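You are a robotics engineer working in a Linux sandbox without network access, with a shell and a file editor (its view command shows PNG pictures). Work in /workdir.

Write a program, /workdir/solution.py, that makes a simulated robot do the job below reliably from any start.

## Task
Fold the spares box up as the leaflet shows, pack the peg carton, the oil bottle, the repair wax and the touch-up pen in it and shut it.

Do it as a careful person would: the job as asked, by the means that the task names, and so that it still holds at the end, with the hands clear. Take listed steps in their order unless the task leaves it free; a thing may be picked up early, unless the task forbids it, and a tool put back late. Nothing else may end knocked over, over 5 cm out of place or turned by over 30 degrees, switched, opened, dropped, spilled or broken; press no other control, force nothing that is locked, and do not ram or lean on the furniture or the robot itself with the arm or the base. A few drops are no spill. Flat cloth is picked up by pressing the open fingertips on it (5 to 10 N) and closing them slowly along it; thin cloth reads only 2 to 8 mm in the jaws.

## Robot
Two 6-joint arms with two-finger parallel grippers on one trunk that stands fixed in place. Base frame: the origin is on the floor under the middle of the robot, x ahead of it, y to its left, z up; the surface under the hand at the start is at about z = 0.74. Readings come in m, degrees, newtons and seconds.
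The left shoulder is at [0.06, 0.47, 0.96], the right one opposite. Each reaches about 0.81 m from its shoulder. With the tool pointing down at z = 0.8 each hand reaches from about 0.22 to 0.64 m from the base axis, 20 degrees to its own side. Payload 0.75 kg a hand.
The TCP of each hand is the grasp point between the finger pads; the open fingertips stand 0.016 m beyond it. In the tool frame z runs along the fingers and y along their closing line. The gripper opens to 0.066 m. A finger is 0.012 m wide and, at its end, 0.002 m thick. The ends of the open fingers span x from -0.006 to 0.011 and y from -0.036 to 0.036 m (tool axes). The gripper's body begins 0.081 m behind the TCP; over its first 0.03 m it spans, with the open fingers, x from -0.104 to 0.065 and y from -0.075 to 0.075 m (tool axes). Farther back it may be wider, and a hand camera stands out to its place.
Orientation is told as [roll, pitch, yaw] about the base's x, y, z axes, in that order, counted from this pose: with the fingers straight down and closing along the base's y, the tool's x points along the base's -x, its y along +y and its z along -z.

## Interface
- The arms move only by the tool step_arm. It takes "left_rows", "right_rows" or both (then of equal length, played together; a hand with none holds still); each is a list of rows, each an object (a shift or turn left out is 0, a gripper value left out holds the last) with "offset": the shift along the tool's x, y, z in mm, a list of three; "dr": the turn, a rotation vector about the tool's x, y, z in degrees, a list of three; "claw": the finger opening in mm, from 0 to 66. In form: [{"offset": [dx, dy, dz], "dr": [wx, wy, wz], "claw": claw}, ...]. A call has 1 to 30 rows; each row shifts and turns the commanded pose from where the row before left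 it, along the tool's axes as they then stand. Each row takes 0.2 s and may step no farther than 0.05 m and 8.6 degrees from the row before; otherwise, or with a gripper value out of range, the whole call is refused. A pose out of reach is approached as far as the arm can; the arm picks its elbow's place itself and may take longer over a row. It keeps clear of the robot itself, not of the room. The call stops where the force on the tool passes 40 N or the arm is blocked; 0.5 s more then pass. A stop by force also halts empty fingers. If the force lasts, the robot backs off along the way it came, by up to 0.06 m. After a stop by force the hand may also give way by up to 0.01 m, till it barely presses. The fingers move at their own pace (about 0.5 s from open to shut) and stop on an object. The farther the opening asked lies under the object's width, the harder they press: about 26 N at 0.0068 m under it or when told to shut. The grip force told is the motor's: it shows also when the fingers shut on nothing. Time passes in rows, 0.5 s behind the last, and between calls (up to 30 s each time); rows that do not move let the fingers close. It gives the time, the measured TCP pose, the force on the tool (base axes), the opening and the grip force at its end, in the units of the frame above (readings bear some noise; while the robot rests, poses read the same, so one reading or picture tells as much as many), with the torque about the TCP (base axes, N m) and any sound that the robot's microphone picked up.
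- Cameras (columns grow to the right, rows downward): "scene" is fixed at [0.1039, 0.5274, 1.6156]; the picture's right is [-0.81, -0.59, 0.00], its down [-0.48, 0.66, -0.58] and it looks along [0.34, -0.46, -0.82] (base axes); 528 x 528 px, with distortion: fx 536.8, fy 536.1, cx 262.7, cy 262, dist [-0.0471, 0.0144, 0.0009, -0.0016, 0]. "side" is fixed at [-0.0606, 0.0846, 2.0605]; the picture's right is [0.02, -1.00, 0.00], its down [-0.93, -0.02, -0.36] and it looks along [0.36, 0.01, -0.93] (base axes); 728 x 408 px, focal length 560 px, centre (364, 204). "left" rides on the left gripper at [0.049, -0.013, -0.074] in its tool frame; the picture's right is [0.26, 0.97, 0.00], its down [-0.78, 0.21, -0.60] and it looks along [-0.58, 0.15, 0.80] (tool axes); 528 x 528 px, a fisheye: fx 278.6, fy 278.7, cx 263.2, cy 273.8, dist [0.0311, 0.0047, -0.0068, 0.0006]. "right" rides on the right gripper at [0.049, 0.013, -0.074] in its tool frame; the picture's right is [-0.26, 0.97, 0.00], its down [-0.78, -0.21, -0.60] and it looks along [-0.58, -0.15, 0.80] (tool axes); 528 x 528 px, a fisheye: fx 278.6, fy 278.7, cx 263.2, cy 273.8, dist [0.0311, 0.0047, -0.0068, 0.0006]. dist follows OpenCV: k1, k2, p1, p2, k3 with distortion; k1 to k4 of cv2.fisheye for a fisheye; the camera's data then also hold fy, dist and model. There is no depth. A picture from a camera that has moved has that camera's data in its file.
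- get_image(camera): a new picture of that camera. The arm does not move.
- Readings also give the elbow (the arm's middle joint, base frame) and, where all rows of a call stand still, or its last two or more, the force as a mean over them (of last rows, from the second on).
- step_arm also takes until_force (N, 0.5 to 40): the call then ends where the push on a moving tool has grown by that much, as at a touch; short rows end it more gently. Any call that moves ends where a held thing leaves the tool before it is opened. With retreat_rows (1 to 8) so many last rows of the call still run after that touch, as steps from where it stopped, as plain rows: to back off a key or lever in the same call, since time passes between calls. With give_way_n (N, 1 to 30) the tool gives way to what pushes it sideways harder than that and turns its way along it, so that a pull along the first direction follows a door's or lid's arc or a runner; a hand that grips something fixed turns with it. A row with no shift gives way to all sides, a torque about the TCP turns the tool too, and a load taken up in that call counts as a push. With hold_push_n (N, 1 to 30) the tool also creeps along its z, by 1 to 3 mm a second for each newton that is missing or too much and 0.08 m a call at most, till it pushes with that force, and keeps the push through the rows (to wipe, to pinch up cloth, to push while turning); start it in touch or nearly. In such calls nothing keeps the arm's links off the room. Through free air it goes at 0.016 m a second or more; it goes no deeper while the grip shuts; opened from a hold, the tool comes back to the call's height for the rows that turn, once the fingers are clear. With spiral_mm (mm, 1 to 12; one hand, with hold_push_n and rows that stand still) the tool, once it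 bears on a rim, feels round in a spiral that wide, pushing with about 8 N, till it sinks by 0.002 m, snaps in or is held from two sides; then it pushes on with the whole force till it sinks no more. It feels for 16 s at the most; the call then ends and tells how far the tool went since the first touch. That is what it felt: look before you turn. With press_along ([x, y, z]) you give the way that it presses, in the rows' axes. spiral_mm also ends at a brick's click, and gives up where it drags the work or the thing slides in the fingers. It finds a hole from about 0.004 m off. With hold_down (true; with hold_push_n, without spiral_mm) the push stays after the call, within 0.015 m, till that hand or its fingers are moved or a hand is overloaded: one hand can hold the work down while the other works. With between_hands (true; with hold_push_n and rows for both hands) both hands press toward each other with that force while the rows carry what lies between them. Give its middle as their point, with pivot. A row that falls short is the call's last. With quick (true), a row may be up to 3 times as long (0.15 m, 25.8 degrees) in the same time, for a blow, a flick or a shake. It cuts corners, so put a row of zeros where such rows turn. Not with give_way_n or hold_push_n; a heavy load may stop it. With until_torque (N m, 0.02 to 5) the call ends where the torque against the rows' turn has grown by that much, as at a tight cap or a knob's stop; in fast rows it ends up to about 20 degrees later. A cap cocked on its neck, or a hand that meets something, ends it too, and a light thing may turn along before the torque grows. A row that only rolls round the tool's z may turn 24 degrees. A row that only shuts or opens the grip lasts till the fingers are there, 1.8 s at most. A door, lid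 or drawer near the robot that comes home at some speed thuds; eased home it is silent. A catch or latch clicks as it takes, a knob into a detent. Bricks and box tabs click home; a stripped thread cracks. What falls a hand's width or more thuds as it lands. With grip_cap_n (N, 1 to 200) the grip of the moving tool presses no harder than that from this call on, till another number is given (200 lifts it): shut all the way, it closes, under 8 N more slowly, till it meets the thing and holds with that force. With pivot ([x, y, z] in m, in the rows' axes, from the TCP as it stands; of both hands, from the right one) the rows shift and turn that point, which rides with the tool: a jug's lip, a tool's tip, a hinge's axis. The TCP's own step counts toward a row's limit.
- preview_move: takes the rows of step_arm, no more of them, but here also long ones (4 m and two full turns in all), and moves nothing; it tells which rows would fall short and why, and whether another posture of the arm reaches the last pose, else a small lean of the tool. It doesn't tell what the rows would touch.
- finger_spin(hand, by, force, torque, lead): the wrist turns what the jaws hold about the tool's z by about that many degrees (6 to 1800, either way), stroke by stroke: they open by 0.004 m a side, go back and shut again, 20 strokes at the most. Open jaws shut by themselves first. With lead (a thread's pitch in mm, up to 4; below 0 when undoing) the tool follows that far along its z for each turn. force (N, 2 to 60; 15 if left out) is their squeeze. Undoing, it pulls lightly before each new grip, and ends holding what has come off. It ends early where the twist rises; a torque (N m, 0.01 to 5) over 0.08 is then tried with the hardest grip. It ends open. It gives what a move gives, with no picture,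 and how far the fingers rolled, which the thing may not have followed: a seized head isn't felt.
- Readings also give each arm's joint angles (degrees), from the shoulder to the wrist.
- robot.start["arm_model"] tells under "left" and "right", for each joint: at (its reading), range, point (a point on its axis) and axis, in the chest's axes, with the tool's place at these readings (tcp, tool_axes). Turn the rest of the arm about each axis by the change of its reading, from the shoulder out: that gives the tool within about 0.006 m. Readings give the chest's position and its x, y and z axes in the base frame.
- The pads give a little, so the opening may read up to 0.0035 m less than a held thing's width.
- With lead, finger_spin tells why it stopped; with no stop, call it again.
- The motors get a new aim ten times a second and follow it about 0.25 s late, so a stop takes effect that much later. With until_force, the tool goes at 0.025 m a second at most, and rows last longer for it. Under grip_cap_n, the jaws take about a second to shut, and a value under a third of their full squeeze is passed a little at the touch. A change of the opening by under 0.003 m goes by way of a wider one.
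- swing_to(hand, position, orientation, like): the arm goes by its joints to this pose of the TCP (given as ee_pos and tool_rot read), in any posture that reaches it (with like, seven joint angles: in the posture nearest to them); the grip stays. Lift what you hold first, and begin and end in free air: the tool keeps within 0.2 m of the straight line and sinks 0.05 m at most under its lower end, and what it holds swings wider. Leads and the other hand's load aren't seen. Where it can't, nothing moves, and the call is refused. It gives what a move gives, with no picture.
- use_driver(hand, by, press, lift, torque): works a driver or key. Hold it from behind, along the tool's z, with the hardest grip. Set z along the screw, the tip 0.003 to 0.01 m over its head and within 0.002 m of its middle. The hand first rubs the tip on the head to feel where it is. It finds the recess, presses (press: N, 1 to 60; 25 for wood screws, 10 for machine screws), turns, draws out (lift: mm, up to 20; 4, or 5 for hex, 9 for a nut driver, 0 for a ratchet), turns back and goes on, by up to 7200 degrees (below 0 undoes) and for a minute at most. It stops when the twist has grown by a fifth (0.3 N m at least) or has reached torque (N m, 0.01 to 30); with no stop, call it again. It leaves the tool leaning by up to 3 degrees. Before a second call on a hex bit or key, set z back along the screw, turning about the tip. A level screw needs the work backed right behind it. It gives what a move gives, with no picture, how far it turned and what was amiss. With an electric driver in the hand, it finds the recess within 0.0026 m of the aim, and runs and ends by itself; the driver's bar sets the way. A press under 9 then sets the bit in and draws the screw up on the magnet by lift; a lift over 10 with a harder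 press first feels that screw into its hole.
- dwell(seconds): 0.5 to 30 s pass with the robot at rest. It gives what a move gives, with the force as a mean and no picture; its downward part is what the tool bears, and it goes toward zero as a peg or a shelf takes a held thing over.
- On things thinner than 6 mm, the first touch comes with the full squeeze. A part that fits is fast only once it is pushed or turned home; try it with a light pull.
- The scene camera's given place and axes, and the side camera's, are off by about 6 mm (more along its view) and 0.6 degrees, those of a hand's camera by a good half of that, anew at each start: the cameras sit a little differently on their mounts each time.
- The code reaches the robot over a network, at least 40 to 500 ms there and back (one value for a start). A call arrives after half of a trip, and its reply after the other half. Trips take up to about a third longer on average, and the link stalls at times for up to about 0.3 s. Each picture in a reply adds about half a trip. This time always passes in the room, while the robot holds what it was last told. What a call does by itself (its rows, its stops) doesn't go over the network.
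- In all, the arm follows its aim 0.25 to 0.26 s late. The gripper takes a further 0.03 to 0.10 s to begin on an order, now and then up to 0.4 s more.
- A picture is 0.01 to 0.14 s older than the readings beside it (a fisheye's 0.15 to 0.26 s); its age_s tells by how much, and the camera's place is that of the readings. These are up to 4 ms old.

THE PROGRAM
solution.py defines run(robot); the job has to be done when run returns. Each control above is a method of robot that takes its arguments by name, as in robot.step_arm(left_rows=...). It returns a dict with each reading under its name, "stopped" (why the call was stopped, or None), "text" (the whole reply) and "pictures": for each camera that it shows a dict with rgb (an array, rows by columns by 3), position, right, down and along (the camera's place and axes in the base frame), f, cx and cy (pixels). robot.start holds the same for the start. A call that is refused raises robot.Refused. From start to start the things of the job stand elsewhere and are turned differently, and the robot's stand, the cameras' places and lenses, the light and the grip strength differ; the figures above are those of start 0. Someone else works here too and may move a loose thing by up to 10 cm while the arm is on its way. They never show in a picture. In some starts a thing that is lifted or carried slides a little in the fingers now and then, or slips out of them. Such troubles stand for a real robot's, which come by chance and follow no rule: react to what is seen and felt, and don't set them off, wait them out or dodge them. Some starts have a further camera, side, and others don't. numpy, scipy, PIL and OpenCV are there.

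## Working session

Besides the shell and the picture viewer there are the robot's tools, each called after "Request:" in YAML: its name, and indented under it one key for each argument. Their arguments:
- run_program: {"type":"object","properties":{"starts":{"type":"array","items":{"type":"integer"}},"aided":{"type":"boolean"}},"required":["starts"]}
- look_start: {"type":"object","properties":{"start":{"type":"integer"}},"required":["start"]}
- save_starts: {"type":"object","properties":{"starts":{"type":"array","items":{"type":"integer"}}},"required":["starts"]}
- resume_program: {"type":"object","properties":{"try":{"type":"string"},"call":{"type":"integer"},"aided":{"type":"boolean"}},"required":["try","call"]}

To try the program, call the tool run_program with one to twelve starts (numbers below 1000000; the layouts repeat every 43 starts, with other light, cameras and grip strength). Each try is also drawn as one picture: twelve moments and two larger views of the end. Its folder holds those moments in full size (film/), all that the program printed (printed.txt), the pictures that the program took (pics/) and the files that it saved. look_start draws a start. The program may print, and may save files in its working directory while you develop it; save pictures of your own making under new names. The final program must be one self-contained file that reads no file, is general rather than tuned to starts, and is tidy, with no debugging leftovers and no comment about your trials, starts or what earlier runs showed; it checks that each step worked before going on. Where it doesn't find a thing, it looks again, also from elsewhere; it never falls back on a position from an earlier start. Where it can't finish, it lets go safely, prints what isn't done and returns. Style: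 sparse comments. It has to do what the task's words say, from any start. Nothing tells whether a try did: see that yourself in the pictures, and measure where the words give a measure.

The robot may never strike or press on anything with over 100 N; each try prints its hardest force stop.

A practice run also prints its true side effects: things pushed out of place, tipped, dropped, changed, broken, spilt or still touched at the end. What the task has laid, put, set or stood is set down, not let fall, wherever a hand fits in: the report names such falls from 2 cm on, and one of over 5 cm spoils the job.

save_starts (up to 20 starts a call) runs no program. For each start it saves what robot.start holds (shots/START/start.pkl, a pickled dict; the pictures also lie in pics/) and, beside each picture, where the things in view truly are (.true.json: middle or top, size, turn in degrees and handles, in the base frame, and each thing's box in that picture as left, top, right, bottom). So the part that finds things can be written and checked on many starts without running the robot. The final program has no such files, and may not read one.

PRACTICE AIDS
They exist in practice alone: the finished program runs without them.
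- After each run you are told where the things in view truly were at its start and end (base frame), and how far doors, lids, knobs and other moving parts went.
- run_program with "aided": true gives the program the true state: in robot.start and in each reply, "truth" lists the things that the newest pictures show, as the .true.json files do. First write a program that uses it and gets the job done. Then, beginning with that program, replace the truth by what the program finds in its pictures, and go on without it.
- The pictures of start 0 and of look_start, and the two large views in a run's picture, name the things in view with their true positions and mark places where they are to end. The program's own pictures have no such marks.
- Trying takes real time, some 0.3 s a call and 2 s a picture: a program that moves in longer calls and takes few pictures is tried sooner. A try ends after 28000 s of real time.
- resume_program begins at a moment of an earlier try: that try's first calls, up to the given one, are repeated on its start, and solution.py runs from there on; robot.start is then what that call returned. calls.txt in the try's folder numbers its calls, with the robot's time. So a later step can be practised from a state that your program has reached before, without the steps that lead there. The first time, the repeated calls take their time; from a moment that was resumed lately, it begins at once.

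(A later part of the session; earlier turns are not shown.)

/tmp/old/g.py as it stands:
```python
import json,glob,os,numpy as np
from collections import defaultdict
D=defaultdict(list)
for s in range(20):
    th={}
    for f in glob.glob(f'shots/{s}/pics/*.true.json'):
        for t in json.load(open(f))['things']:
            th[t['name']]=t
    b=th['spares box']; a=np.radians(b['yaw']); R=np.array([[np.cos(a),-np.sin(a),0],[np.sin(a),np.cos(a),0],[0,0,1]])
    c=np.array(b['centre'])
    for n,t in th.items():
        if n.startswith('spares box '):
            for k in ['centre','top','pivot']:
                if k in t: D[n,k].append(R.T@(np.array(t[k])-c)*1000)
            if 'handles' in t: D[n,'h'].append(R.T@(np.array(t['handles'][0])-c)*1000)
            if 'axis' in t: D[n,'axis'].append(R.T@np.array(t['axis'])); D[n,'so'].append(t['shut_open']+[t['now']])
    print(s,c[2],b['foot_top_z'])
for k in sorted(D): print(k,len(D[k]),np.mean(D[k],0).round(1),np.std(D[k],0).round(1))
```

```bash
cd /workdir && cat src/i_pack.py src/j_job.py
```

```text
# Where the hands look from: x, y, z, lean, tilt, spin.
TOURS = {
    'right': [(0.33, -0.25, 0.97, 0, 0, -90), (0.38, -0.06, 0.95, 20, 0, -90), (0.45, -0.25, 0.87, 0, -10, -90),
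              (0.30, -0.15, 0.86, 20, 0, -45), (0.42, -0.10, 0.85, 40, 0, 0), (0.34, -0.15, 0.87, 10, -10, 60),
              (0.35, -0.26, 0.85, 0, 0, 0), (0.40, -0.20, 0.87, 50, -10, -60), (0.34, -0.32, 0.92, 10, 0, -30)],
    'left': [(0.33, 0.25, 0.98, 0, 0, 90), (0.47, 0.22, 0.95, 0, -5, 90), (0.45, 0.05, 0.92, 20, -10, 90),
             (0.28, 0.08, 0.91, 10, 0, 90), (0.33, -0.05, 0.86, 30, 0, 45), (0.42, -0.08, 0.85, 45, -10, 0),
             (0.32, -0.02, 0.86, 15, 0, 0), (0.38, -0.02, 0.87, 15, -20, -60), (0.36, 0.12, 0.93, 0, -10, -90),
             (0.36, 0.18, 0.94, 10, 0, 0)],
}
# The carton comes last: the fingers that set it down push its neighbours toward free room.
SLOTS = {'repair wax': (4, -46), 'oil bottle': (-48, 0), 'touch-up pen': (56, -2), 'peg carton': (8, 17)}


class Packer(Folder):
    """Finding and moving the spares."""

    def tour(self, arm):
        for *spot, lean, tilt, spin in TOURS[arm.name]:
            try:
                self.begin(arm, [[Way(np.array(spot), self.box.axes.T @ self.hand(arm, lean, tilt, spin), OPEN)]])
            except NoRoom:
                continue
            yield self.eyes.picture(arm.name)

    def mind(self, *but):
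        """Tell the planner what stands on the table."""
        spares = [(cKDTree(spare.points()), 0.002 if spare.floor else 0.008)
                  for name, spare in self.spares.items() if name not in but]
        self.rig.obstacles = [(self.table.clutter, 0.012), *spares]

    def search(self, *names):
        """Look for spares all over the table, from one place after another."""
        pictures = []
        for picture in self.tour(self.left):
            pictures.append(picture)
            if len(pictures) == 1:
                pictures += [self.eyes.picture(name) for name in (*self.eyes.fixed, 'right')]
                continue
            names = [name for name in names
                     if not self.note(find_spare(pictures, name, self.table.free, self.spares.get(name)))]
            if not names:
                return self.mind()
        raise Failed(f'the {names[0]} is nowhere to be seen')

    def note(self, spare):
        if spare:
            x, y, _ = self.box.local(spare.at(0, 0, 0))
            self.spares[spare.name] = replace(spare, floor=CARD * (abs(x) < HALF_X and abs(y) < HALF_Y))
        return spare

    def sighted(self, spare, picture=None):
        """Note where the left hand sees a spare that should lie under it."""
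        around = self.table.free & (norm(CELLS - spare.at(0, 0, 0)) < 0.13)
        return self.note(find_spare([picture or self.eyes.picture('left')], spare.name, around, spare))

    def peer(self):
        """Look down into the box and note how the spares lie in it."""
        poses = [self.hand(self.left, lean, -8, spin) for lean in (12, 0, 24) for spin in (0, 180, 90)]
        self.make_way(self.right, AFAR)
        self.begin(self.left, [[Way(self.box.at(0, 0, 25) - axes @ [0.047, -0.013, 0.1], axes, OPEN)] for axes in poses])
        picture = self.eyes.glance(self.left)
        lost = [name for name, spare in self.spares.items() if spare.floor and not self.sighted(spare, picture)]
        if lost:
            self.search(*lost)

    def grasp(self, spare, lean, tilt, spin, claw, lift=0.0):
        axes = spare.axes @ rz(spin) @ ry(lean) @ rx(tilt) @ DOWN
        _, width, height = SIZES[spare.name]
        low = height / 2 - 7 + abs(sin(lean)) * 5.5 + abs(sin(tilt)) * width / 2
        middle = height / 2 + 1
        return Way(spare.at(0, 0, spare.floor + middle + lift) + axes[:, 2] / axes[2, 2] * (low - middle) * MM, axes, claw, pace=12)

    def grasps(self, spare):
        """The ways to take hold of a spare where it lies, the upright ones first."""
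        spins = range(0, 360, 30 if spare.name == 'repair wax' else 180)
        holds = itertools.product((0, 12, -12, 24, -24, 32, -32), (0, 10, -10, 20, -20), spins)
        for hold in sorted(holds, key=lambda hold: abs(hold[0]) + 3 * abs(hold[1])):
            for play in (24, 13):
                claw = min(SIZES[spare.name][1] + play, OPEN)
                ways = [self.grasp(spare, *hold, claw, 45), self.grasp(spare, *hold, claw)]
                if any(room > -0.004 for room, _, _ in self.rig.options(self.left, [ways], self.box.raised())):
                    yield hold, ways
                    break

    def transfers(self, spare, goals, lift):
        """Plans to carry a spare. In the box it touches down where there is most room, and slides to its place."""
        L, width = self.left, SIZES[spare.name][1]
        for (lean, tilt, spin), take in self.grasps(spare):
            for goal, flip in itertools.product(goals, (0, 180)):
                def there(height, claw=None, short=0):
                    return self.grasp(goal.moved(*self.box.axes[:2, 1] * short * bool(goal.floor), 0), lean, 0, flip, claw, height)
                up, over = self.grasp(spare, lean, tilt, spin, None, lift), replace(there(lift, None, 8), pace=18)
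                for carry in ([replace(up, at=(up.at + over.at) / 2, pace=18), over], [over]):
                    ways = [*take, Way(claw=width, rows=5), up, *carry, there(30, None, 8), replace(there(4, None, 8), pace=7),
                            replace(there(2), pace=4), replace(there(0), push=-4 * UP, rows=2), Way(claw=width + 6, rows=4),
                            there(55)]
                    steps = next((option[2] for option in self.rig.options(L, [ways]) if option[0] > -0.004), None)
                    if steps and self.load_room(spare, take[-1], steps[len(L.path(take, steps[0][0])):]) > 0.004:
                        yield goal.moved(0, 0, flip - spin), ways

    def load_room(self, spare, grasp, steps):
        load = (spare.points() - grasp.at) @ grasp.axes
        poses = [self.left.forward(q) for q, _, _ in steps[10:]]
        return min(self.table.clutter.query(load @ axes.T + tip)[0].min() for tip, axes, _ in poses)

    def transfer(self, name, goals, lift):
        """Pick a spare up and set it down at one of the goals."""
        L = self.left
        for _ in range(5):
            self.mind(name)
            spare = self.spares[name]
            goal, ways = next(self.transfers(spare, goals, lift), (None, None))
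            if goal is None:
                raise NoRoom(f'the left hand has no way to carry the {name}')
            ways = self.begin(L, [ways])
            self.settle(L)
            seen = self.sighted(spare)
            if not seen:
                self.search(name)
            elif np.percentile(cKDTree(spare.points()).query(seen.points())[0], 95) < 0.005:
                break
        else:
            raise Failed(f'the {name} is not where it seemed')
        self.move({L: [replace(ways[0], at=ways[0].at + seen.at(0, 0, 0) - spare.at(0, 0, 0)), Way(claw=0, rows=5)]})
        if L.width < 8:
            raise Failed(f'the fingers missed the {name}')
        self.move({L: ways[2:-5]})
        self.settle(L)
        self.move({L: ways[-5:]})
        self.note(goal)
        self.mind()

    def settle(self, arm):
        self.rig.correct(arm)
        self.move({arm: [Way()]})

    def packed(self, name):
        """Whether a spare lies clear of the wings and the flap, and not on one that went in before it."""
        if not self.spares[name].floor:
            return False
        points = self.box.local(self.spares[name].points())[:, :2]
        under = [cKDTree(self.box.local(self.spares[other].points())[:, :2])
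                 for other in itertools.takewhile(name.__ne__, SLOTS)]
        return (np.all(points > (-82, -82)) and np.all(points < (82, 58))
                and all(np.mean(tree.query(points)[0] < 2.5) < 0.08 for tree in under))

    def pack(self, name):
        self.make_way(self.right, AFAR)
        self.transfer(name, [Spare(*self.box.at(*SLOTS[name], 0)[:2], self.box.yaw + 90, name, CARD)], WALL + 15)
        self.peer()

    def set_aside(self, name, zone):
        """Move a spare to the nearest free place outside the zone."""
        spare, goals = self.spares[name], []
        others = cKDTree(np.vstack([other.points() for other in self.spares.values() if other is not spare]))
        spots = CELLS[::3, ::3][self.table.free[::3, ::3]]
        spots = spots[(spots[:, 0] > self.table.near + 0.06) & (norm((spots - self.left.shoulder)[:, :2]) < 0.61)]
        for spot, yaw in itertools.product(spots[spots[:, 1] < 0.35], (0, 45, 90, 135)):
            goal = Spare(*spot[:2], yaw, name)
            points = goal.points()[::2]
            room = min(tree.query(points)[0].min() - margin
                       for tree, margin in ((zone, 0.014), (others, 0.018), (self.table.clutter, 0.018)))
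            if room > 0:
                goals.append((norm(spot - spare.at(0, 0, 0)) - 8 * min(room, 0.02), goal))
        self.transfer(name, [goal for _, goal in sorted(goals, key=lambda option: option[0])[:20]], 40)
        if not self.sighted(self.spares[name]):
            self.search(name)


class Job(Packer):
    def survey(self):
        """Find the blank, learn the errors of the cameras and joints from it, and map the table."""
        eyes = self.eyes
        pictures = list(self.tour(self.right)) + [eyes.picture(name) for name in eyes.fixed]
        pictures += list(self.tour(self.left)) + [eyes.picture(name) for name in eyes.fixed]
        if not (eyes.find_blank([p for p in pictures if not p.arm]) or eyes.find_blank(pictures[:2])):
            raise Failed('the blank is nowhere to be seen')
        for picture in pictures:
            if picture not in eyes.pictures:
                eyes.calibrate(picture)
        for arm in self.rig.arms:
            arm.error = eyes.errors[arm.name][6:]
            arm.joints = arm.joints + arm.error
        at_hand = norm(CELLS - self.box.at(0, 280, 0)) < 0.32
        views = [picture for picture in pictures if picture.arm is not self.right]
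        self.spares = {name: spare for name in SIZES if (spare := find_spare(views, name, at_hand))}
        self.table = Table(pictures, [self.box, *self.spares.values()])
        eyes.brink = self.table.near + 0.005, self.table.right + 0.01
        self.mind()

    def places(self, *places, margin=0.085):
        return [(max(x, self.table.near + margin), y, yaw) for x, y, yaw in places]

    def taken(self, place):
        """Whether the box would touch something there."""
        others = np.vstack([self.table.clutter.data, *[spare.points() for spare in self.spares.values() if not spare.floor]])
        return cKDTree(others).query(Box(*place, self.box.folds).points())[0].min() < 0.008

    def go(self, place, tries=1):
        self.ensure(lambda: self.stands(*place), (), self.bring, place, tries=tries)

    def stands(self, x, y, yaw):
        return abs(self.box.x - x) < 0.007 and abs(self.box.y - y) < 0.01 and abs(self.box.yaw - yaw) < 4

    def bring(self, place):
        walls = sorted((s for s in SIDE if self.box.folds[f'{SIDE[s]} side'] > 55),
                       key=lambda s: self.box.folds[f'{SIDE[s]} side'])
        if not walls:
            return self.square_up(place)
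        try:
            self.shift(walls[0], place)
        except NoRoom:
            self.shift(walls[-1], place)

    def attempt(self, action, *args):
        """Do something and look at what came of it. Returns what went wrong, if anything."""
        trouble, box, aboard = None, self.box, [spare for spare in self.spares.values() if spare.floor]
        try:
            action(*args)
        except Failed as failure:
            print(f'{action.__name__}: {failure}')
            trouble = failure
        self.mind()
        self.inspect()
        for spare in aboard:
            if self.spares[spare.name] is spare:
                x, y, _ = self.box.at(*box.local(spare.at(0, 0, 0)))
                self.note(Spare(x, y, spare.yaw + self.box.yaw - box.yaw, spare.name))
        self.mind()
        return trouble

    def ensure(self, done, places, action, *args, tries=3):
        """Repeat an action till it shows, and move the box on to the next place where the hands lack room."""
        places = sorted(places, key=self.taken)
        while tries and not done():
            if isinstance(self.attempt(action, *args), NoRoom) and places:
                self.attempt(self.bring, places.pop(0))
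            else:
                tries -= 1
        return done()

    def fold(self, name, least, places, action, *args, enough=None):
        self.ensure(lambda: self.box.folds[name] > least, places, action, *args)
        if self.box.folds[name] <= (least if enough is None else enough):
            raise Failed(f'the {name} stands at only {self.box.folds[name]:.0f} degrees')

    def lay_out(self):
        """Lay the blank square between the hands, with the spares out of its way."""
        def zone(y):
            fingers = corners(np.linspace(0.365, 0.395, 5), [y + 0.205], [TABLE + 0.02])
            return cKDTree(np.vstack([fingers, *[Box(x - dx, y, 0, self.box.folds).points() for dx in (0, 0.025)]]))

        def in_zone(y):
            return [name for name, spare in self.spares.items() if zone(y).query(spare.points())[0].min() < 0.008]
        x = self.flat_place[0]
        for name in in_zone(-0.14):
            self.ensure(lambda: name not in in_zone(-0.14), (), self.set_aside, name, zone(-0.135), tries=2)
        self.go(self.flat_place, 6)

    @property
    def flat_place(self):
        return max(0.398, self.table.near + 0.15), -0.14, 0

    def raise_sides(self):
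        x, y, _ = self.flat_place
        places = [(x, y, 0), (x - 0.008, y + 0.015, 0), (x + 0.008, y + 0.015, 0)]
        for s in (-1, 1):
            self.fold(f'{SIDE[s]} side', 8, places, self.ease_side, s, enough=5)
        for s in (1, -1):
            self.fold(f'{SIDE[s]} side', 72, places, self.fold_side, s, enough=60)

    def fold_ears(self):
        for s, end in ((-1, -1), (-1, 1), (1, -1), (1, 1)):
            places = self.places(*[(0.4 - s * dx, y, 0) for dx, y in ((0.015, -0.135), (0.025, -0.12), (0.035, -0.11))])
            self.fold(ear(s, end), 50, places, self.fold_ear, s, end)
            self.fold(ear(s, end), 68 if end > 0 else 50, places, self.pinch_ear, s, end, enough=50)

    def fold_front(self):
        places = self.places((0.37, -0.125, -5), (0.37, -0.14, -8), (0.38, -0.15, -14), (0.36, -0.095, -3))
        self.fold('front', 6, self.places((0.385, -0.135, 0), (0.37, -0.15, 0)), self.ease_front, enough=4)
        self.go(places[0])
        self.fold('front', 22, places, self.raise_front)
        if not self.ensure(lambda: self.box.folds['rim'] + self.box.folds['inner'] > 35, places, self.crease_rim):
            raise Failed('the top of the front wall does not keep its fold')
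        for _ in range(3):
            for s in SIDE:
                self.fold(f'{SIDE[s]} side', 78, (), self.shift, s, places[0], enough=70)
            self.ensure(self.locked, places, self.roll_front, tries=1)
            if self.box.folds['front'] > 80:
                self.attempt(self.press_front)
            if self.locked():
                return
        raise Failed('the tabs did not click home')

    def fold_back(self):
        self.go(*self.places((0.37, -0.1, -3)))
        for s in (1, -1):
            places = self.places((0.385 - s * 0.015, -0.1, 0), (0.385, -0.085, 0))
            self.fold(ear(s, -1), 87, places, self.pinch_ear, s, -1, enough=80)
        self.fold('back', 25, self.places((0.37, -0.105, -3), (0.38, -0.12, 0)), self.raise_back)

    def fold_lid(self):
        for s in (1, -1):
            name = f'{SIDE[s]} wing'
            places = self.places((0.37, -0.1, -3), (0.36, -0.09, -8)) if s > 0 else self.last_places
            if s < 0:
                self.go(places[0])
            self.fold(name, 55, places, self.bend, name)
            self.fold(name, 88, places, self.wring, name, enough=82)
        self.fold('flap', 62, self.last_places, self.bend, 'flap', enough=50)

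    @property
    def last_places(self):
        return self.places((0.39, -0.08, 18), (0.38, -0.065, 22), (0.4, -0.07, 12), margin=0.1)

    def pack_spares(self):
        places = self.places((0.355, -0.03, 20), (0.36, -0.055, 18), (0.37, -0.065, 10), margin=0.1) + self.last_places
        self.search(*SIZES)
        for name in [*SLOTS, *SLOTS]:
            self.ensure(lambda: self.packed(name), places, self.pack, name, tries=2)
        for name in SLOTS:
            if not self.spares[name].floor:
                raise Failed(f'the {name} is not in the box')

    def is_shut(self):
        return self.box.folds['back'] > 82 and self.box.folds['back'] + self.box.folds['lid'] > 177

    def shut_lid(self):
        if not self.ensure(self.is_shut, self.last_places, self.shut):
            raise Failed('the lid does not stay shut')

    def steps(self):
        return [self.survey, self.lay_out, self.raise_sides, self.fold_ears, self.fold_front, self.fold_back,
                self.fold_lid, self.pack_spares, self.shut_lid]

    def withdraw(self):
        """Open the hands and take them clear of the work."""
        for arm in self.rig.arms:
            try:
                self.leave(arm)
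                self.begin(arm, self.views(arm, (240, 200, 160))[::-1])
            except Failed as failure:
                print(f'The {arm.name} hand is not clear: {failure}')


def run(robot):
    job = Job(robot)
    steps = job.steps()
    try:
        while steps:
            steps[0]()
            del steps[0]
        print('The box is folded, packed and shut.')
    except (Failed, robot.Refused) as failure:
        print(f'Stopped: {failure}. Not done:', ', '.join(step.__name__.replace('_', ' ') for step in steps))
    job.withdraw()
```

```bash
cd /workdir && ls dev && cat dev/mk.py dev/g.py dev/ed.py && cat dev/show.sh dev/tr.sh
```

```text
all.sh
bench.py
bench2.py
dry.py
ed.py
feas.py
film.py
fit0.py
g.py
hand.py
inbox.py
kin.py
lay.py
lib0.py
lib1.py
loc.py
looks.py
main.py
main1.py
main2.py
main_b.py
mk.py
mont.py
moved.py
old_first_steps.py
old_h_steps.py
ov.py
show.sh
sim.py
spares.py
top.py
tr.sh
truth_eyes.py
u.py
# python3 dev/mk.py [cheat=1] [last=N] [stop=TAG] [resume=RUN:CALL] [final=1]
import sys,glob,pickle,base64,zlib
o=dict(a.split('=') for a in sys.argv[1:])
s=''.join(open(f).read() for f in sorted(glob.glob('/workdir/src/[a-z]_*.py')))
if 'final' not in o:
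    s+=open('/workdir/dev/main.py').read()+f"CHEAT={int(o.get('cheat',0))}; LAST={int(o.get('last',99))}; STOP={o.get('stop','')!r}; STATE=None\n"
    if 'resume' in o:
        S=[]
        for rc in o['resume'].split(','):
            r,c=rc.split(':'); S.append(pickle.load(open(f'/workdir/runs/{r}/log.pkl','rb'))['states'][int(c)])
            if 'step' in o: S[-1]['step']=int(o['step'])
        s+=f"STATE=pickle.loads(zlib.decompress(base64.b64decode({base64.b64encode(zlib.compress(pickle.dumps(S)))!r})))\n"
    if 'extra' in o: s+=open(o['extra']).read()
compile(s,'solution.py','exec'); open('/workdir/solution.py','w').write(s)
import sys,types,glob,os,pickle,time
sys.path.insert(0,'/workdir/dev')
import numpy as np,cv2,u
from PIL import Image
np.set_printoptions(precision=1,suppress=True,linewidth=200)
G=types.ModuleType('G2'); sys.modules['G2']=G
for f in sorted(glob.glob('/workdir/src/[a-z]_*.py')): exec(compile(open(f).read(),f,'exec'),G.__dict__)
class FakeRig:
    def __init__(s,start):
        s.robot=types.SimpleNamespace(start=start); s.left,s.right=s.arms=(G.Arm('left',start),G.Arm('right',start))
def tbox(b): return G.Box(*b['centre'][:2],b['yaw']%360-180,dict.fromkeys(G.NAMES,0.))
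def diff(a,b): return np.array([(a.x-b.x)*1e3,(a.y-b.y)*1e3,a.yaw-b.yaw])
def draw(p,box,reach=2):
    im=np.clip(p.rgb*1.2,0,255).astype(np.uint8).copy(); e=G.Outline(p,G.Card(box),reach); m,w=e.best()
    for px,o,w_,c in zip(e.pixels,e.outer,w,e.covered): cv2.circle(im,tuple(int(v) for v in px.round()),1,(128,128,128) if c else (255,0,0) if w_<.3 else (0,255,255) if o else (255,255,0),-1)
    return im
def sheet(ims,cols,size,out='/workdir/v/a.png'):
    ims=[cv2.resize(i,(size,size),interpolation=cv2.INTER_AREA) for i in ims]; ims+=[0*ims[0]]*(-len(ims)%cols)
    Image.fromarray(np.vstack([np.hstack(ims[i:i+cols]) for i in range(0,len(ims),cols)])).save(out)
def survey(s,run='046'):
    f=f'/tmp/survey{s}.pkl'
    d=f'/workdir/runs/{run}_start{s}'; log=pickle.load(open(d+'/log.pkl','rb')); files=[x for x in sorted(glob.glob(d+'/pics/*.png')) if '/000_' not in x]
    st=u.load(s); E=G.Eyes(FakeRig(st)); Q=[]
    for (name,ang),fn in zip(log,files):
        a=E.arms.get(name)
        if a: a.angles=ang
        Q.append(G.Picture(name,u.loadpic(fn),a))
    if os.path.exists(f):
        E.errors,sl,b=pickle.load(open(f,'rb')); E.box=G.Box(*b,dict.fromkeys(G.NAMES,0.))
        for p,x in zip(Q,sl): p.slip=x; E.settle(p)
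        return E,Q
    P=[G.Picture(c,st['pictures'][c],None) for c in ['scene','side']]
    b=G.locate(P,G.card_layers(P),E.box,240,60); S=dict(x=30,y=30,yaw=9); b=E.fit(P,b,S,(15,8,4,3),True)
    for p in Q:
        E.settle(p); h=p.name; old=dict(E.errors)
        if sum(q.name==h for q in P)<2 and p.arm: E.fit([p],b,{},(30,25,20,14,9,6,4),True); E.errors={**old,h:E.errors[h]}
        P.append(p); b=E.fit(P,b,S,(10,6,3),True)
    E.box=b=E.fit(P,b,S,(2,1,1),True)
    print(s,diff(b,tbox(u.truth(s)['spares box'])),[int(100*np.divide(*E.match([p],b,reach=1))) for p in P if E.match([p],b)[1]>0])
    for a in E.arms.values(): print('  ',a.name,np.degrees(E.errors[a.name][6:])*[-a.side,1,1,-a.side,1,-a.side],E.errors[a.name][:3]*1e3)
    pickle.dump((E.errors,[p.slip for p in Q],(b.x,b.y,b.yaw)),open(f,'wb'))
    return E,Q
class Run:
    def __init__(s,name):
        s.d=glob.glob(f'/workdir/runs/{name}')[0]; s.log=L=pickle.load(open(s.d+'/log.pkl','rb')); s.states=L['states']; s.looks=L['looks']
        s.files=sorted(glob.glob(s.d+'/pics/*.png'),key=lambda f:int(os.path.basename(f).split('_')[0]))[-len(L['pics']):]
        s.errors=next(iter(s.states.values()))['errors'] if s.states else s.looks[0]['errors']; s.off=next(iter(s.states.values()))['off'] if s.states else 0
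        s.tones=next(iter(s.states.values())).get('tones') if s.states else None
        if s.tones is None: s.tones={k:[] for k in('left','right','scene','side')}
    def pic(s,i,settle=True):
        name,ang,n,things=s.log['pics'][i]; a=G.Arm(name,s.log['start']) if ang is not None else None
        if a: a.angles=ang
        assert name in s.files[i]
        d=u.loadpic(s.files[i]); p=G.Picture(name,d,a,s.tones[name]); p.raw=d['rgb']; p.n=n; p.things=things
        if settle: p.position,p.axes=p.pose(s.errors[name])
        return p
    def job(s,call):
        import dry
        S=s.states[call]; j=G.Job(dry.Rb(s.log['start'])); j.rig.t=0; j.eyes.errors=S['errors']; j.eyes.box=j.eyes.before=G.Box(*S['box']); j.eyes.doubts=dict(S['doubts']); j.spares={k:G.Spare(*v) for k,v in S['spares'].items()}
        j.table=G.Table.__new__(G.Table); j.table.__dict__=S['table']; j.rig.heard=S['heard']; j.mind()
        for a,v in zip(j.rig.arms,S['arms']): a.__dict__.update(v)
        return j
def crop(p,c,r=.06,im=None,size=200):
    uv=p.project(np.array(c,float)); k=r*p.focal[0]/np.linalg.norm(p.position-c)
    M=np.array([[2*k/size,0,uv[0]-k],[0,2*k/size,uv[1]-k]])
    return cv2.warpAffine(p.raw if im is None else im,M,(size,size),flags=cv2.INTER_CUBIC|cv2.WARP_INVERSE_MAP)
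import glob
def sub(old,new,n=1):
    hits=[(f,open(f).read()) for f in glob.glob('/workdir/src/*.py')+['/workdir/dev/main.py']]
    hits=[(f,s) for f,s in hits if old in s]
    assert sum(s.count(old) for f,s in hits)==n,(old[:60],[(f,s.count(old)) for f,s in hits])
    for f,s in hits: open(f,'w').write(s.replace(old,new))
def method(name,new,file=None):
    import re
    hits=[]
    for f in glob.glob(f'/workdir/src/{file or ""}*.py'):
        s=open(f).read()
        for m in re.finditer(r'^( *)def '+name+r'\(.*\n(?:(?:\1 .*)?\n)*',s,re.M): hits.append((f,s,m))
    assert len(hits)==1,(name,[h[0] for h in hits])
    f,s,m=hits[0]; tail=m.group(0)[len(m.group(0).rstrip('\n')):]
    open(f,'w').write(s[:m.start()]+(new.strip('\n')+tail if new else '')+s[m.end():])
# sh dev/show.sh RUN START [from-pattern]
awk '/^    #/{sub(/^ +/," ");sub(/ p[0-9]+/,"");printf "%s",$0;next} /^  STOP/{next} /^  PREVIEW/{printf " PV";next} /^  PRINT/{printf " !%s",substr($0,9,52);next} /^==/{next} {printf "\n%s",$0}' /workdir/runs/$1_start$2/dev.txt | sed -n "/${3:-.}/,\$p" | cut -c1-210; echo
# sh tr.sh RUN START FROM TO
awk -v a=$3 -v b=$4 '{ if (match($0,/^#[0-9]+/)) {n=substr($0,RSTART+1,RLENGTH-1)+0} ; if (n>=a && n<=b) print}' /workdir/runs/$1_start$2/trace.txt | cut -c1-200
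```

```bash
cd /workdir && cat dev/main.py 2>/dev/null | head -170; cat dev/dry.py; ls -d runs/* 2>/dev/null | tail -20; ls; df -h /workdir | tail -1
```

```text
# ---------------- development wrapper ----------------
import pickle, base64, zlib, time as _time, traceback
TN={'front':'front wall','rim':'wall top','inner':'inner wall','back':'back wall','lid':'lid','flap':'lid flap'}
for a_,b_ in(('far','left'),('near','right')):
    TN.update({f'{a_} side':f'{b_} side',f'{a_} front ear':f'{b_} front ear',f'{a_} back ear':f'{b_} back ear',f'{a_} wing':f'{b_} lid wing'})
NT={'spares box '+v:k for k,v in TN.items()}
I_=lambda v:','.join(str(int(round(x))) for x in v)
SH=lambda k:''.join(w[0] for w in k.split()) if ' ' in k else k
class D: tf={}; n=0; npic=0; things={}; folds={}; box=None; time=0; looks=[]; pics=[]; states={}; job=None; shown={}; off=np.zeros(3); step=0; tilt=0; trace=[]; fresh=set()
def say(*a):
    with open('dev.txt','a') as f: f.write(' '.join(map(str,a))+'\n')
_print=print
def print(*a): say('  PRINT',*a); _print(*a)
class Proxy:
    def __init__(s,r,start): s.r=r; s.start=start; s.Refused=r.Refused; s.note(start)
    def note(s,r):
        D.time=r.get('time',D.time)
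        for t in r.get('truth',()):
            D.things[t['name']]=t
            if t['name']=='spares box': D.box=(*t['centre'][:2],t['yaw']%360-180); D.tilt=t['tilt']
            elif t['name'] in NT: D.folds[NT[t['name']]]=t['now']; D.fresh.add(NT[t['name']])
    def __getattr__(s,k):
        def f(**kw):
            r=getattr(s.r,k)(**kw); D.n+=1; s.note(r)
            if k=='get_image': D.npic+=1; a=D.job.eyes.arms.get(kw['camera']); D.pics.append((kw['camera'],a and a.angles,D.n,{k:v for k,v in D.things.items() if k in SIZES}))
            if k=='step_arm' and 'out of reach' in r['text']: say('  SHORT',D.n,[r[a+'_joint angles'] for a in('left','right') if a+' hand out' in r['text']])
            if k=='step_arm' and r['stopped']: say('  STOP',D.n,r['stopped'])
            if k=='preview_move' and 'fall short' in r['text']: say('  PREVIEW',r['text'][:150])
            return r
        return f
_take=Rig.take
def take(self,r):
    h=self.heard
    try: _take(self,r)
    finally:
        b=D.job.box
        if D.box: b=Place(*(np.array(D.box)+D.off))
        D.trace.append(f"#{D.n} t{D.time:.0f} "+'|'.join(f"{a.name[0].upper()}{I_(b.local(a.pose()[0]))} aim{I_(b.local(a.aim()[0]))} w{a.width:.1f} F{I_(a.force)}" for a in self.arms)+(f"|B{I_([b.x*1e3,b.y*1e3,b.yaw,D.tilt])} " if D.box else '')+self.heard[len(h):]+' '.join(f'{SH(k)}{v:.0f}' for k,v in D.folds.items() if abs(v-D.tf.get(k,0))>1.5)); D.tf.update({k:v for k,v in D.folds.items() if abs(v-D.tf.get(k,0))>1.5})
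Rig.take=take
def flat(b): return (b.x,b.y,b.yaw,dict(b.folds))
_look=Eyes.look
def look(self):
    before,doubts=flat(self.box),dict(self.doubts); t=_time.process_time(); D.fresh=set(); err=''
    try: _look(self)
    except Failed as f:
        err=' LOOKFAIL'
        if not CHEAT: raise
    finally:
        b=self.box; D.looks.append(dict(pic=D.npic,before=before,doubts=doubts,after=flat(b),truth=D.box and (*D.box,dict(D.folds)),fresh=set(D.fresh),errors=dict(self.errors),off=D.off,n=D.n,tilt=D.tilt,npics=len(self.pictures)))
        ch=[k for k in NAMES if abs(b.folds[k]-D.shown.get(k,(0,0))[0])>2.5 or abs(D.folds.get(k,0)-D.shown.get(k,(0,0))[1])>2.5 or doubts.get(k,0)>10]
        D.shown.update({k:(b.folds[k],D.folds.get(k,0)) for k in ch})
        d=np.array(flat(b)[:3])-(D.box or flat(b)[:3])-D.off
        say(f"    #{D.n} t{D.time:.0f} p{D.npic} B{I_([b.x*1e3,b.y*1e3,b.yaw])} d{d[0]*1e3:.1f},{d[1]*1e3:.1f},{d[2]:.1f} a{self.agreement(self.pictures,b,2):.2f}"+(f' tilt{D.tilt:.0f}' if D.tilt>1 else '')+err,*[f"{SH(k)}{b.folds[k]:.0f}/{D.folds.get(k,0):.0f}{'' if k in D.fresh else '?'}" for k in ch])
    if CHEAT and D.box:
        bad={k:v for k,v in D.folds.items() if k in D.fresh and k in doubts and abs(v-b.folds[k])>(5 if 'side' in k or k in('back','lid') else 9)}
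        if bad or err or np.any(np.abs(d)>(.005,.005,2)):
            say('    CHEAT'); self.box=Box(*(np.array(D.box)+D.off if err or np.any(np.abs(d)>(.005,.005,2)) else flat(b)[:3]),{**b.folds,**bad}); self.doubts=dict.fromkeys(self.doubts,7)
Eyes.look=look
ARMKEYS='error claw tcp tool angles width force command joints slack trim push'.split()
def save(j):
    D.states[D.n]=dict(start=D.start,step=D.step,errors=dict(j.eyes.errors),tones=j.eyes.tones,box=flat(j.box),doubts=dict(j.eyes.doubts),spares={k:(v.x,v.y,v.yaw,k,v.floor) for k,v in j.spares.items()},table=j.table.__dict__,arms=[{k:getattr(a,k) for k in ARMKEYS} for a in j.rig.arms],heard=j.rig.heard,n=D.n,off=D.off,folds=dict(D.folds),tbox=D.box,shown=dict(D.shown),things=dict(D.things))
def dump():
    pickle.dump(dict(looks=D.looks,pics=D.pics,states=D.states,start=D.start),open('log.pkl','wb')); open('trace.txt','w').write('\n'.join(D.trace)+'\n')
_attempt=Job.attempt
def attempt(self,action,*a):
    tag=action.__name__+''.join(' '+(str(x) if not isinstance(x,tuple) else I_(np.array(x)*(1e3,1e3,1))) for x in a if not isinstance(x,cKDTree))
    if STOP and tag.startswith(STOP): raise Failed('dev stop')
    say(tag); D.trace.append(tag)
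    r=_attempt(self,action,*a); save(self)
    if D.box and action.__name__ in('pack','shut'):
        T=Place(*D.box); say('     ',*[f"{k[:3]}{I_(self.box.local(v.at(0,0,0))[:2])}/{I_([*T.local(np.array(D.things[k]['centre'])),(D.things[k]['yaw']-T.yaw)%180-90])}" for k,v in self.spares.items() if v.floor and k in D.things])
    return r
Job.attempt=attempt
_steps=Job.steps
def steps(self):
    D.job=self; out=[]
    if STATE:
        S=STATE; self.eyes.errors=S['errors']; self.eyes.tones=S['tones']; self.eyes.box=self.eyes.before=Box(*S['box']); self.eyes.doubts=S['doubts']; self.spares={k:Spare(*v) for k,v in S['spares'].items()}
        self.table=Table.__new__(Table); self.table.__dict__=S['table']; self.rig.heard=S['heard']; self.eyes.brink=(self.table.near+.005,self.table.right+.01); self.mind()
        for a,v in zip(self.rig.arms,S['arms']): a.__dict__.update(v)
        D.n,D.off,D.folds,D.box,D.shown,D.things=S['n'],S['off'],S['folds'],S['tbox'],S['shown'],S['things']
    for i,st in enumerate(_steps(self)):
        def f(i=i,st=st):
            D.step=i; say('==',st.__name__,f'cpu{_time.process_time():.0f}'); st()
            if i==0:
                if D.box: D.off=np.array(flat(self.box)[:3])-D.box
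                say('  box',I_(np.array(flat(self.box)[:3])*(1e3,1e3,1)),'off',np.round(D.off*(1e3,1e3,1),1),'table',I_([self.table.near*1e3,self.table.right*1e3]),'err',*[I_(np.degrees(a.error)) for a in self.rig.arms],*[k[:3]+I_((v.at(0,0,0)[:2]-D.things[k]['centre'][:2])*1e3 if k in D.things else []) for k,v in self.spares.items()],f'#{D.n}')
                D.step=1; save(self)
        f.__name__=st.__name__
        if (STATE['step'] if STATE else 0)<=i<=LAST: out.append(f)
    return out
Job.steps=steps
_run=run
def run(robot):
    global STATE
    if STATE: STATE=min(STATE,key=lambda S:sum(norm(a['tcp']-robot.start[n+'_ee_pos']) for a,n in zip(S['arms'],('left','right'))))
    st=STATE['start'] if STATE else robot.start
    D.start={**{k:v for k,v in st.items() if k!='truth'},'pictures':dict.fromkeys(st['pictures'])}
    try: _run(Proxy(robot,st))
    except Exception: say(traceback.format_exc()[-1500:]); _print('CRASH')
    finally: dump(); say('END',f't{D.time:.0f} cpu{_time.process_time():.0f}',*[f'{SH(k)}{v:.0f}' for k,v in D.folds.items()])
# kinematic dry run on true layouts: python3 dev/dry.py START... ; V=1 verbose
from g import *
import json
from scipy.spatial import cKDTree
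class Rb:
    def __init__(s,st): s.start=st
    def preview_move(s,**k): return {'text':''}
rng=np.random.default_rng(0)
def mv(self,plan,**k):
    n=0
    for a,w in plan.items():
        st=a.path(w)
        if st is None: raise G.Failed('UNREACH')
        a.rows(st); a.angles=a.joints; tip,a.tool,_=a.forward(a.joints); a.tcp=tip-a.tool@G.TIP; a.width=8.5 if a.claw==0 else a.claw; n=max(n,len(st))
    self.t+=n*.2+1.2
G.Rig.move=mv; G.Rig.dwell=lambda s,t:0; G.Eyes.look=G.Eyes.glance=lambda *a:0
G.Packer.search=lambda *a:0; G.Packer.sighted=lambda s,sp,p=0:s.note(sp); G.Rig.bear_down=lambda *a:0
def job(n,foot=.39):
    T=[x for f in glob.glob(f'/workdir/shots/{n}/pics/*.true.json') for x in json.load(open(f))['things']]
    o=np.min([x['centre'] for x in T if x['name']=='screw-in leg'],0); e=o[0]-.075; ly=o[1]; t=u.truth(n)
    j=G.Job(Rb(u.load(n))); j.rig.t=0; j.eyes.box=tbox(t['spares box']); j.rig.heard=''
    j.spares={k:G.Spare(*t[k]['centre'][:2],t[k]['yaw'],k) for k in G.SIZES}
    X,Y=G.CELLS[...,0],G.CELLS[...,1]
    white=((X>e+foot)&(Y>ly-.73)&(Y<ly-.3))|((X>e+.425)&(Y>ly-.27)&(Y<ly+.15))
    occ=white|((X>e+.04)&(X<e+.2)&(Y>ly-.032)&(Y<ly+.125))|((X>e+.228)&(X<e+.335)&(Y>ly+.012)&(Y<ly+.12))|((X>e+.07)&(X<e+.32)&(Y>ly+.155))
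    P=types.SimpleNamespace(arm=1,green=3.*(~occ&(X>e)&(Y>ly-.76)),white=3.*white,shows=lambda l,c:l)
    j.table=G.Table([P],[j.box]); j.mind()
    G.Eyes.picture=lambda *a:0
    for a in j.rig.arms[::-1]: list(j.tour(a))
    return j
def run(n,first=1,last=99):
    j=job(n); at=G.Job.attempt; out=[]; G.print=lambda *a:0
    def attempt(action,*a):
        t=time.time(); r=at(j,action,*a); nm=action.__name__
        if nm=='roll_front' and not r: j.rig.heard='click click'
        if r or nm in('set_aside',) or os.environ.get('V'): out.append(nm+''.join(' '+(str(x) if not isinstance(x,tuple) else '%.3f,%.3f,%d'%x) for x in a if not isinstance(x,cKDTree))+('!'+str(r)[4:22] if r else '')+(f'[{time.time()-t:.0f}s]' if time.time()-t>8 else ''))
        return r
    j.attempt=attempt
    try:
        for st in j.steps()[first:last]: st()
        res='OK'
    except G.Failed as f: res='FAILED '+str(f)
    print(n,f'e{j.table.near:.3f}',res,int(j.rig.t),'; '.join(out),flush=True); return j
if __name__=='__main__':
    for n in sys.argv[1:]: run(int(n))
runs/055_start10
runs/055_start2
runs/055_start3
runs/055_start5
runs/055_start6
runs/055_start7
runs/055_start9
runs/056_start5
runs/057_start11
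runs/057_start13
runs/057_start14
runs/057_start15
runs/057_start16
runs/057_start17
runs/057_start18
runs/057_start19
runs/057_start43
runs/057_start47
runs/057_start51
runs/057_start53
dev
pics
runs
shots
solution.py
src
start0
v
/dev/vda        252G  3.7G   78G   5% /
```

```bash
cd /workdir && cat dev/inbox.py | head -40; cat dev/bench.py | head -40; for s in 11 16; do sh dev/show.sh 057 $s "^pack"; done
```

```text
from g import *
def cases(runs):
    "left pictures taken over the box with the true spares in it"
    for n in runs:
        r=Run(n)
        for i,x in enumerate(r.log['pics']):
            if x[0]!='left' or x[2]<450: continue
            L=min(r.looks,key=lambda L:(L['n']<x[2],abs(L['n']-x[2]))); B=G.Place(*(np.array(L['truth'][:3])+r.off))
            T={k:G.Spare(*(t['centre'][:2]+r.off[:2]),t['yaw'],k,3.) for k,t in x[3].items() if t['centre'][2]<.76}
            T={k:v for k,v in T.items() if np.all(abs(B.local(v.at(0,0,0))[:2])<75)}
            if not T: continue
            p=r.pic(i)
            if np.all(abs(B.local(p.position)[:2])<(90,75)): yield n,i,p,B,T
def masks(p):
    im=np.zeros(p.rgb.shape,np.uint8)
    for k,c in dict(brown=(90,60,30),black=(0,0,0),amber=(160,40,0),gold=(255,220,0),orange=(255,120,0),blue=(0,60,255),paper=(255,255,255)).items(): im[p.colours[k]]=c
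    im[p.green]=(0,140,0); return im
RUNS=[f'055_start{s}' for s in (1,2,3,5,6,7,9)]
# close looks at spares: python3 bench.py RUN...
from g import *
rng=np.random.default_rng(0); R={}
for n in sys.argv[1:]:
    r=Run(n)
    for i,x in enumerate(r.log['pics']):
        if x[0]!='left' or x[2]<62 or any(L['pic']-3==i for L in r.looks): continue
        p=None; a=G.Arm('left',r.log['start']); tip=a.forward(x[1]+r.errors['left'][6:])[0]
        for k,t in x[3].items():
            if np.linalg.norm(tip[:2]-t['centre'][:2])>.025 or t['centre'][2]>.758 or t['tilt']>3: continue
            p=p or r.pic(i); fl=3.*(t['foot_top_z'][0]>.7415); s=G.Spare(*(t['centre'][:2]+r.off[:2]),t['yaw'],k,fl)
            w,f=G.match_spare([p],s.moved(*rng.normal(0,5,3)))
            R.setdefault((k,fl),[]).append([*s.local(f.at(0,0,0))[:2],0 if 'wax' in k else f.yaw-s.yaw,100*w])
for k,v in sorted(R.items()): v=np.array(v); print(k,len(v),'mean',v.mean(0),'sd',v.std(0),'max',abs(v[:,:3]).max(0),'min',v[:,3].min().round())
pack repair wax #588 t1372 B394,-85,17 d-0.3,0.0,0.1 a0.79 rim80/81 inner68/98 fbe101/98
      rep6,-50/6,-48,14,-16
pack oil bottle #620 t1429 B388,-84,19 d-0.8,-0.3,-0.3 a0.78
      oil-44,2/-44,1,16,-1 rep7,-49/7,-48,14,-16
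pack touch-up pen #642 t1472 B393,-82,18 d-0.7,-0.5,-0.3 a0.79
      oil-45,-2/-45,1,16,0 rep7,-50/6,-48,14,-16 tou52,-3/51,2,11,2
pack peg carton #665 t1525 B393,-82,18 d-0.6,-0.5,-0.3 a0.79 rim68/81 nbe102/100
      peg9,19/8,21,16,0 oil11,11/-48,0,16,3 rep7,-50/6,-48,14,-16 tou54,-3/53,2,11,0
pack peg carton #688 t1573 B393,-83,18 d-0.1,-0.3,-0.4 a0.78
      peg11,19/10,20,16,0 oil13,5/-49,0,16,5 rep7,-49/6,-48,14,-16 tou58,-7/55,-3,12,-12
pack touch-up pen #710 t1620 B398,-91,17 d-0.2,-1.1,0.1 a0.78 fs90/89?
      peg4,20/3,20,16,3 oil7,16/-49,-1,16,5 rep7,-49/7,-48,14,-16 tou54,8/51,13,12,-2
pack peg carton #732 t1658 B399,-91,17 d-0.8,-0.5,0.1 a0.79
      peg9,15/6,17,16,-4 oil8,12/-50,0,16,5 rep8,-48/6,-48,14,-16 tou52,8/48,14,12,-4
pack peg carton #754 t1693 B398,-91,17 d-1.0,-0.6,0.0 a0.79 inner63/98
      peg13,16/10,17,16,1 oil16,8/-50,0,16,5 rep8,-49/6,-48,14,-16 tou56,3/52,9,12,-5
shut #779 t1740 B402,-94,17 d-0.8,-0.2,-0.2 a0.72 rim77/81 inner66/98 back90/88 lid88/92 flap42/88 fbe100/92 nbe100/92
      peg13,16/11,18,16,1 oil16,8/-50,1,16,5 rep8,-49/7,-49,14,-16 tou56,3/52,9,12,-5 !The box is folded, packed and shut.
END t1753 cpu245 ns91 inner98 nbe92 back88 nfe90 front90 ffe90 nw93 lid92 rim81 fs90 flap88 fw94 fbe92

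pack repair wax #601 t1445 B392,-83,18 d0.5,0.9,0.4 a0.71
      rep7,-47/7,-42,14,81
pack oil bottle #624 t1499 B388,-82,19 d0.2,1.2,0.6 a0.71
      oil-43,2/-44,4,16,1 rep7,-47/8,-43,14,80
pack touch-up pen #646 t1548 B392,-80,18 d0.5,1.2,0.7 a0.73
      oil-47,1/-45,3,16,1 rep8,-47/9,-42,14,80 tou50,4/51,9,11,-1
pack peg carton !pack: stopped in row 16 (left hand): the held thing  #666 t1591 B392,-80,18 d0.5,1.4,0.7 a0.73 fbe102/99
      oil-47,1/-45,3,16,1 rep8,-47/9,-42,14,80 tou50,4/51,9,11,-1
pack peg carton #692 t1650 B392,-80,18 d0.4,1.4,0.7 a0.72
      peg8,19/10,21,16,0 oil14,17/-48,2,16,5 rep8,-47/9,-42,14,80 tou57,2/55,8,11,-4
pack peg carton #715 t1706 B392,-80,18 d0.4,1.2,0.7 a0.71
      peg7,21/9,22,16,2 oil13,23/-49,1,16,5 rep8,-47/9,-42,14,80 tou57,2/55,8,11,-4
pack peg carton !pack: stopped in row 9 (left hand): the held thing l #732 t1741 B392,-80,18 d0.5,1.3,0.7 a0.73
      peg6,19/6,25,16,0 oil13,23/-49,1,16,5 rep8,-47/9,-42,14,80 tou57,2/55,8,11,-4
shut #757 t1793 B393,-84,19 d-0.0,1.1,0.4 a0.73 back88/88 lid90/94 flap68/86 fbe101/90 fw92/95 nbe100/90 nw76/94
      peg6,19/5,26,16,0 oil13,23/-50,2,16,4 rep8,-47/8,-44,14,80 tou57,2/54,8,11,-4 !The box is folded, packed and shut.
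END t1806 cpu186 nbe90 ns90 lid94 flap86 fw95 nw94 back88 fs90 fbe90 front90 ffe90 inner97 rim82 nfe90
```

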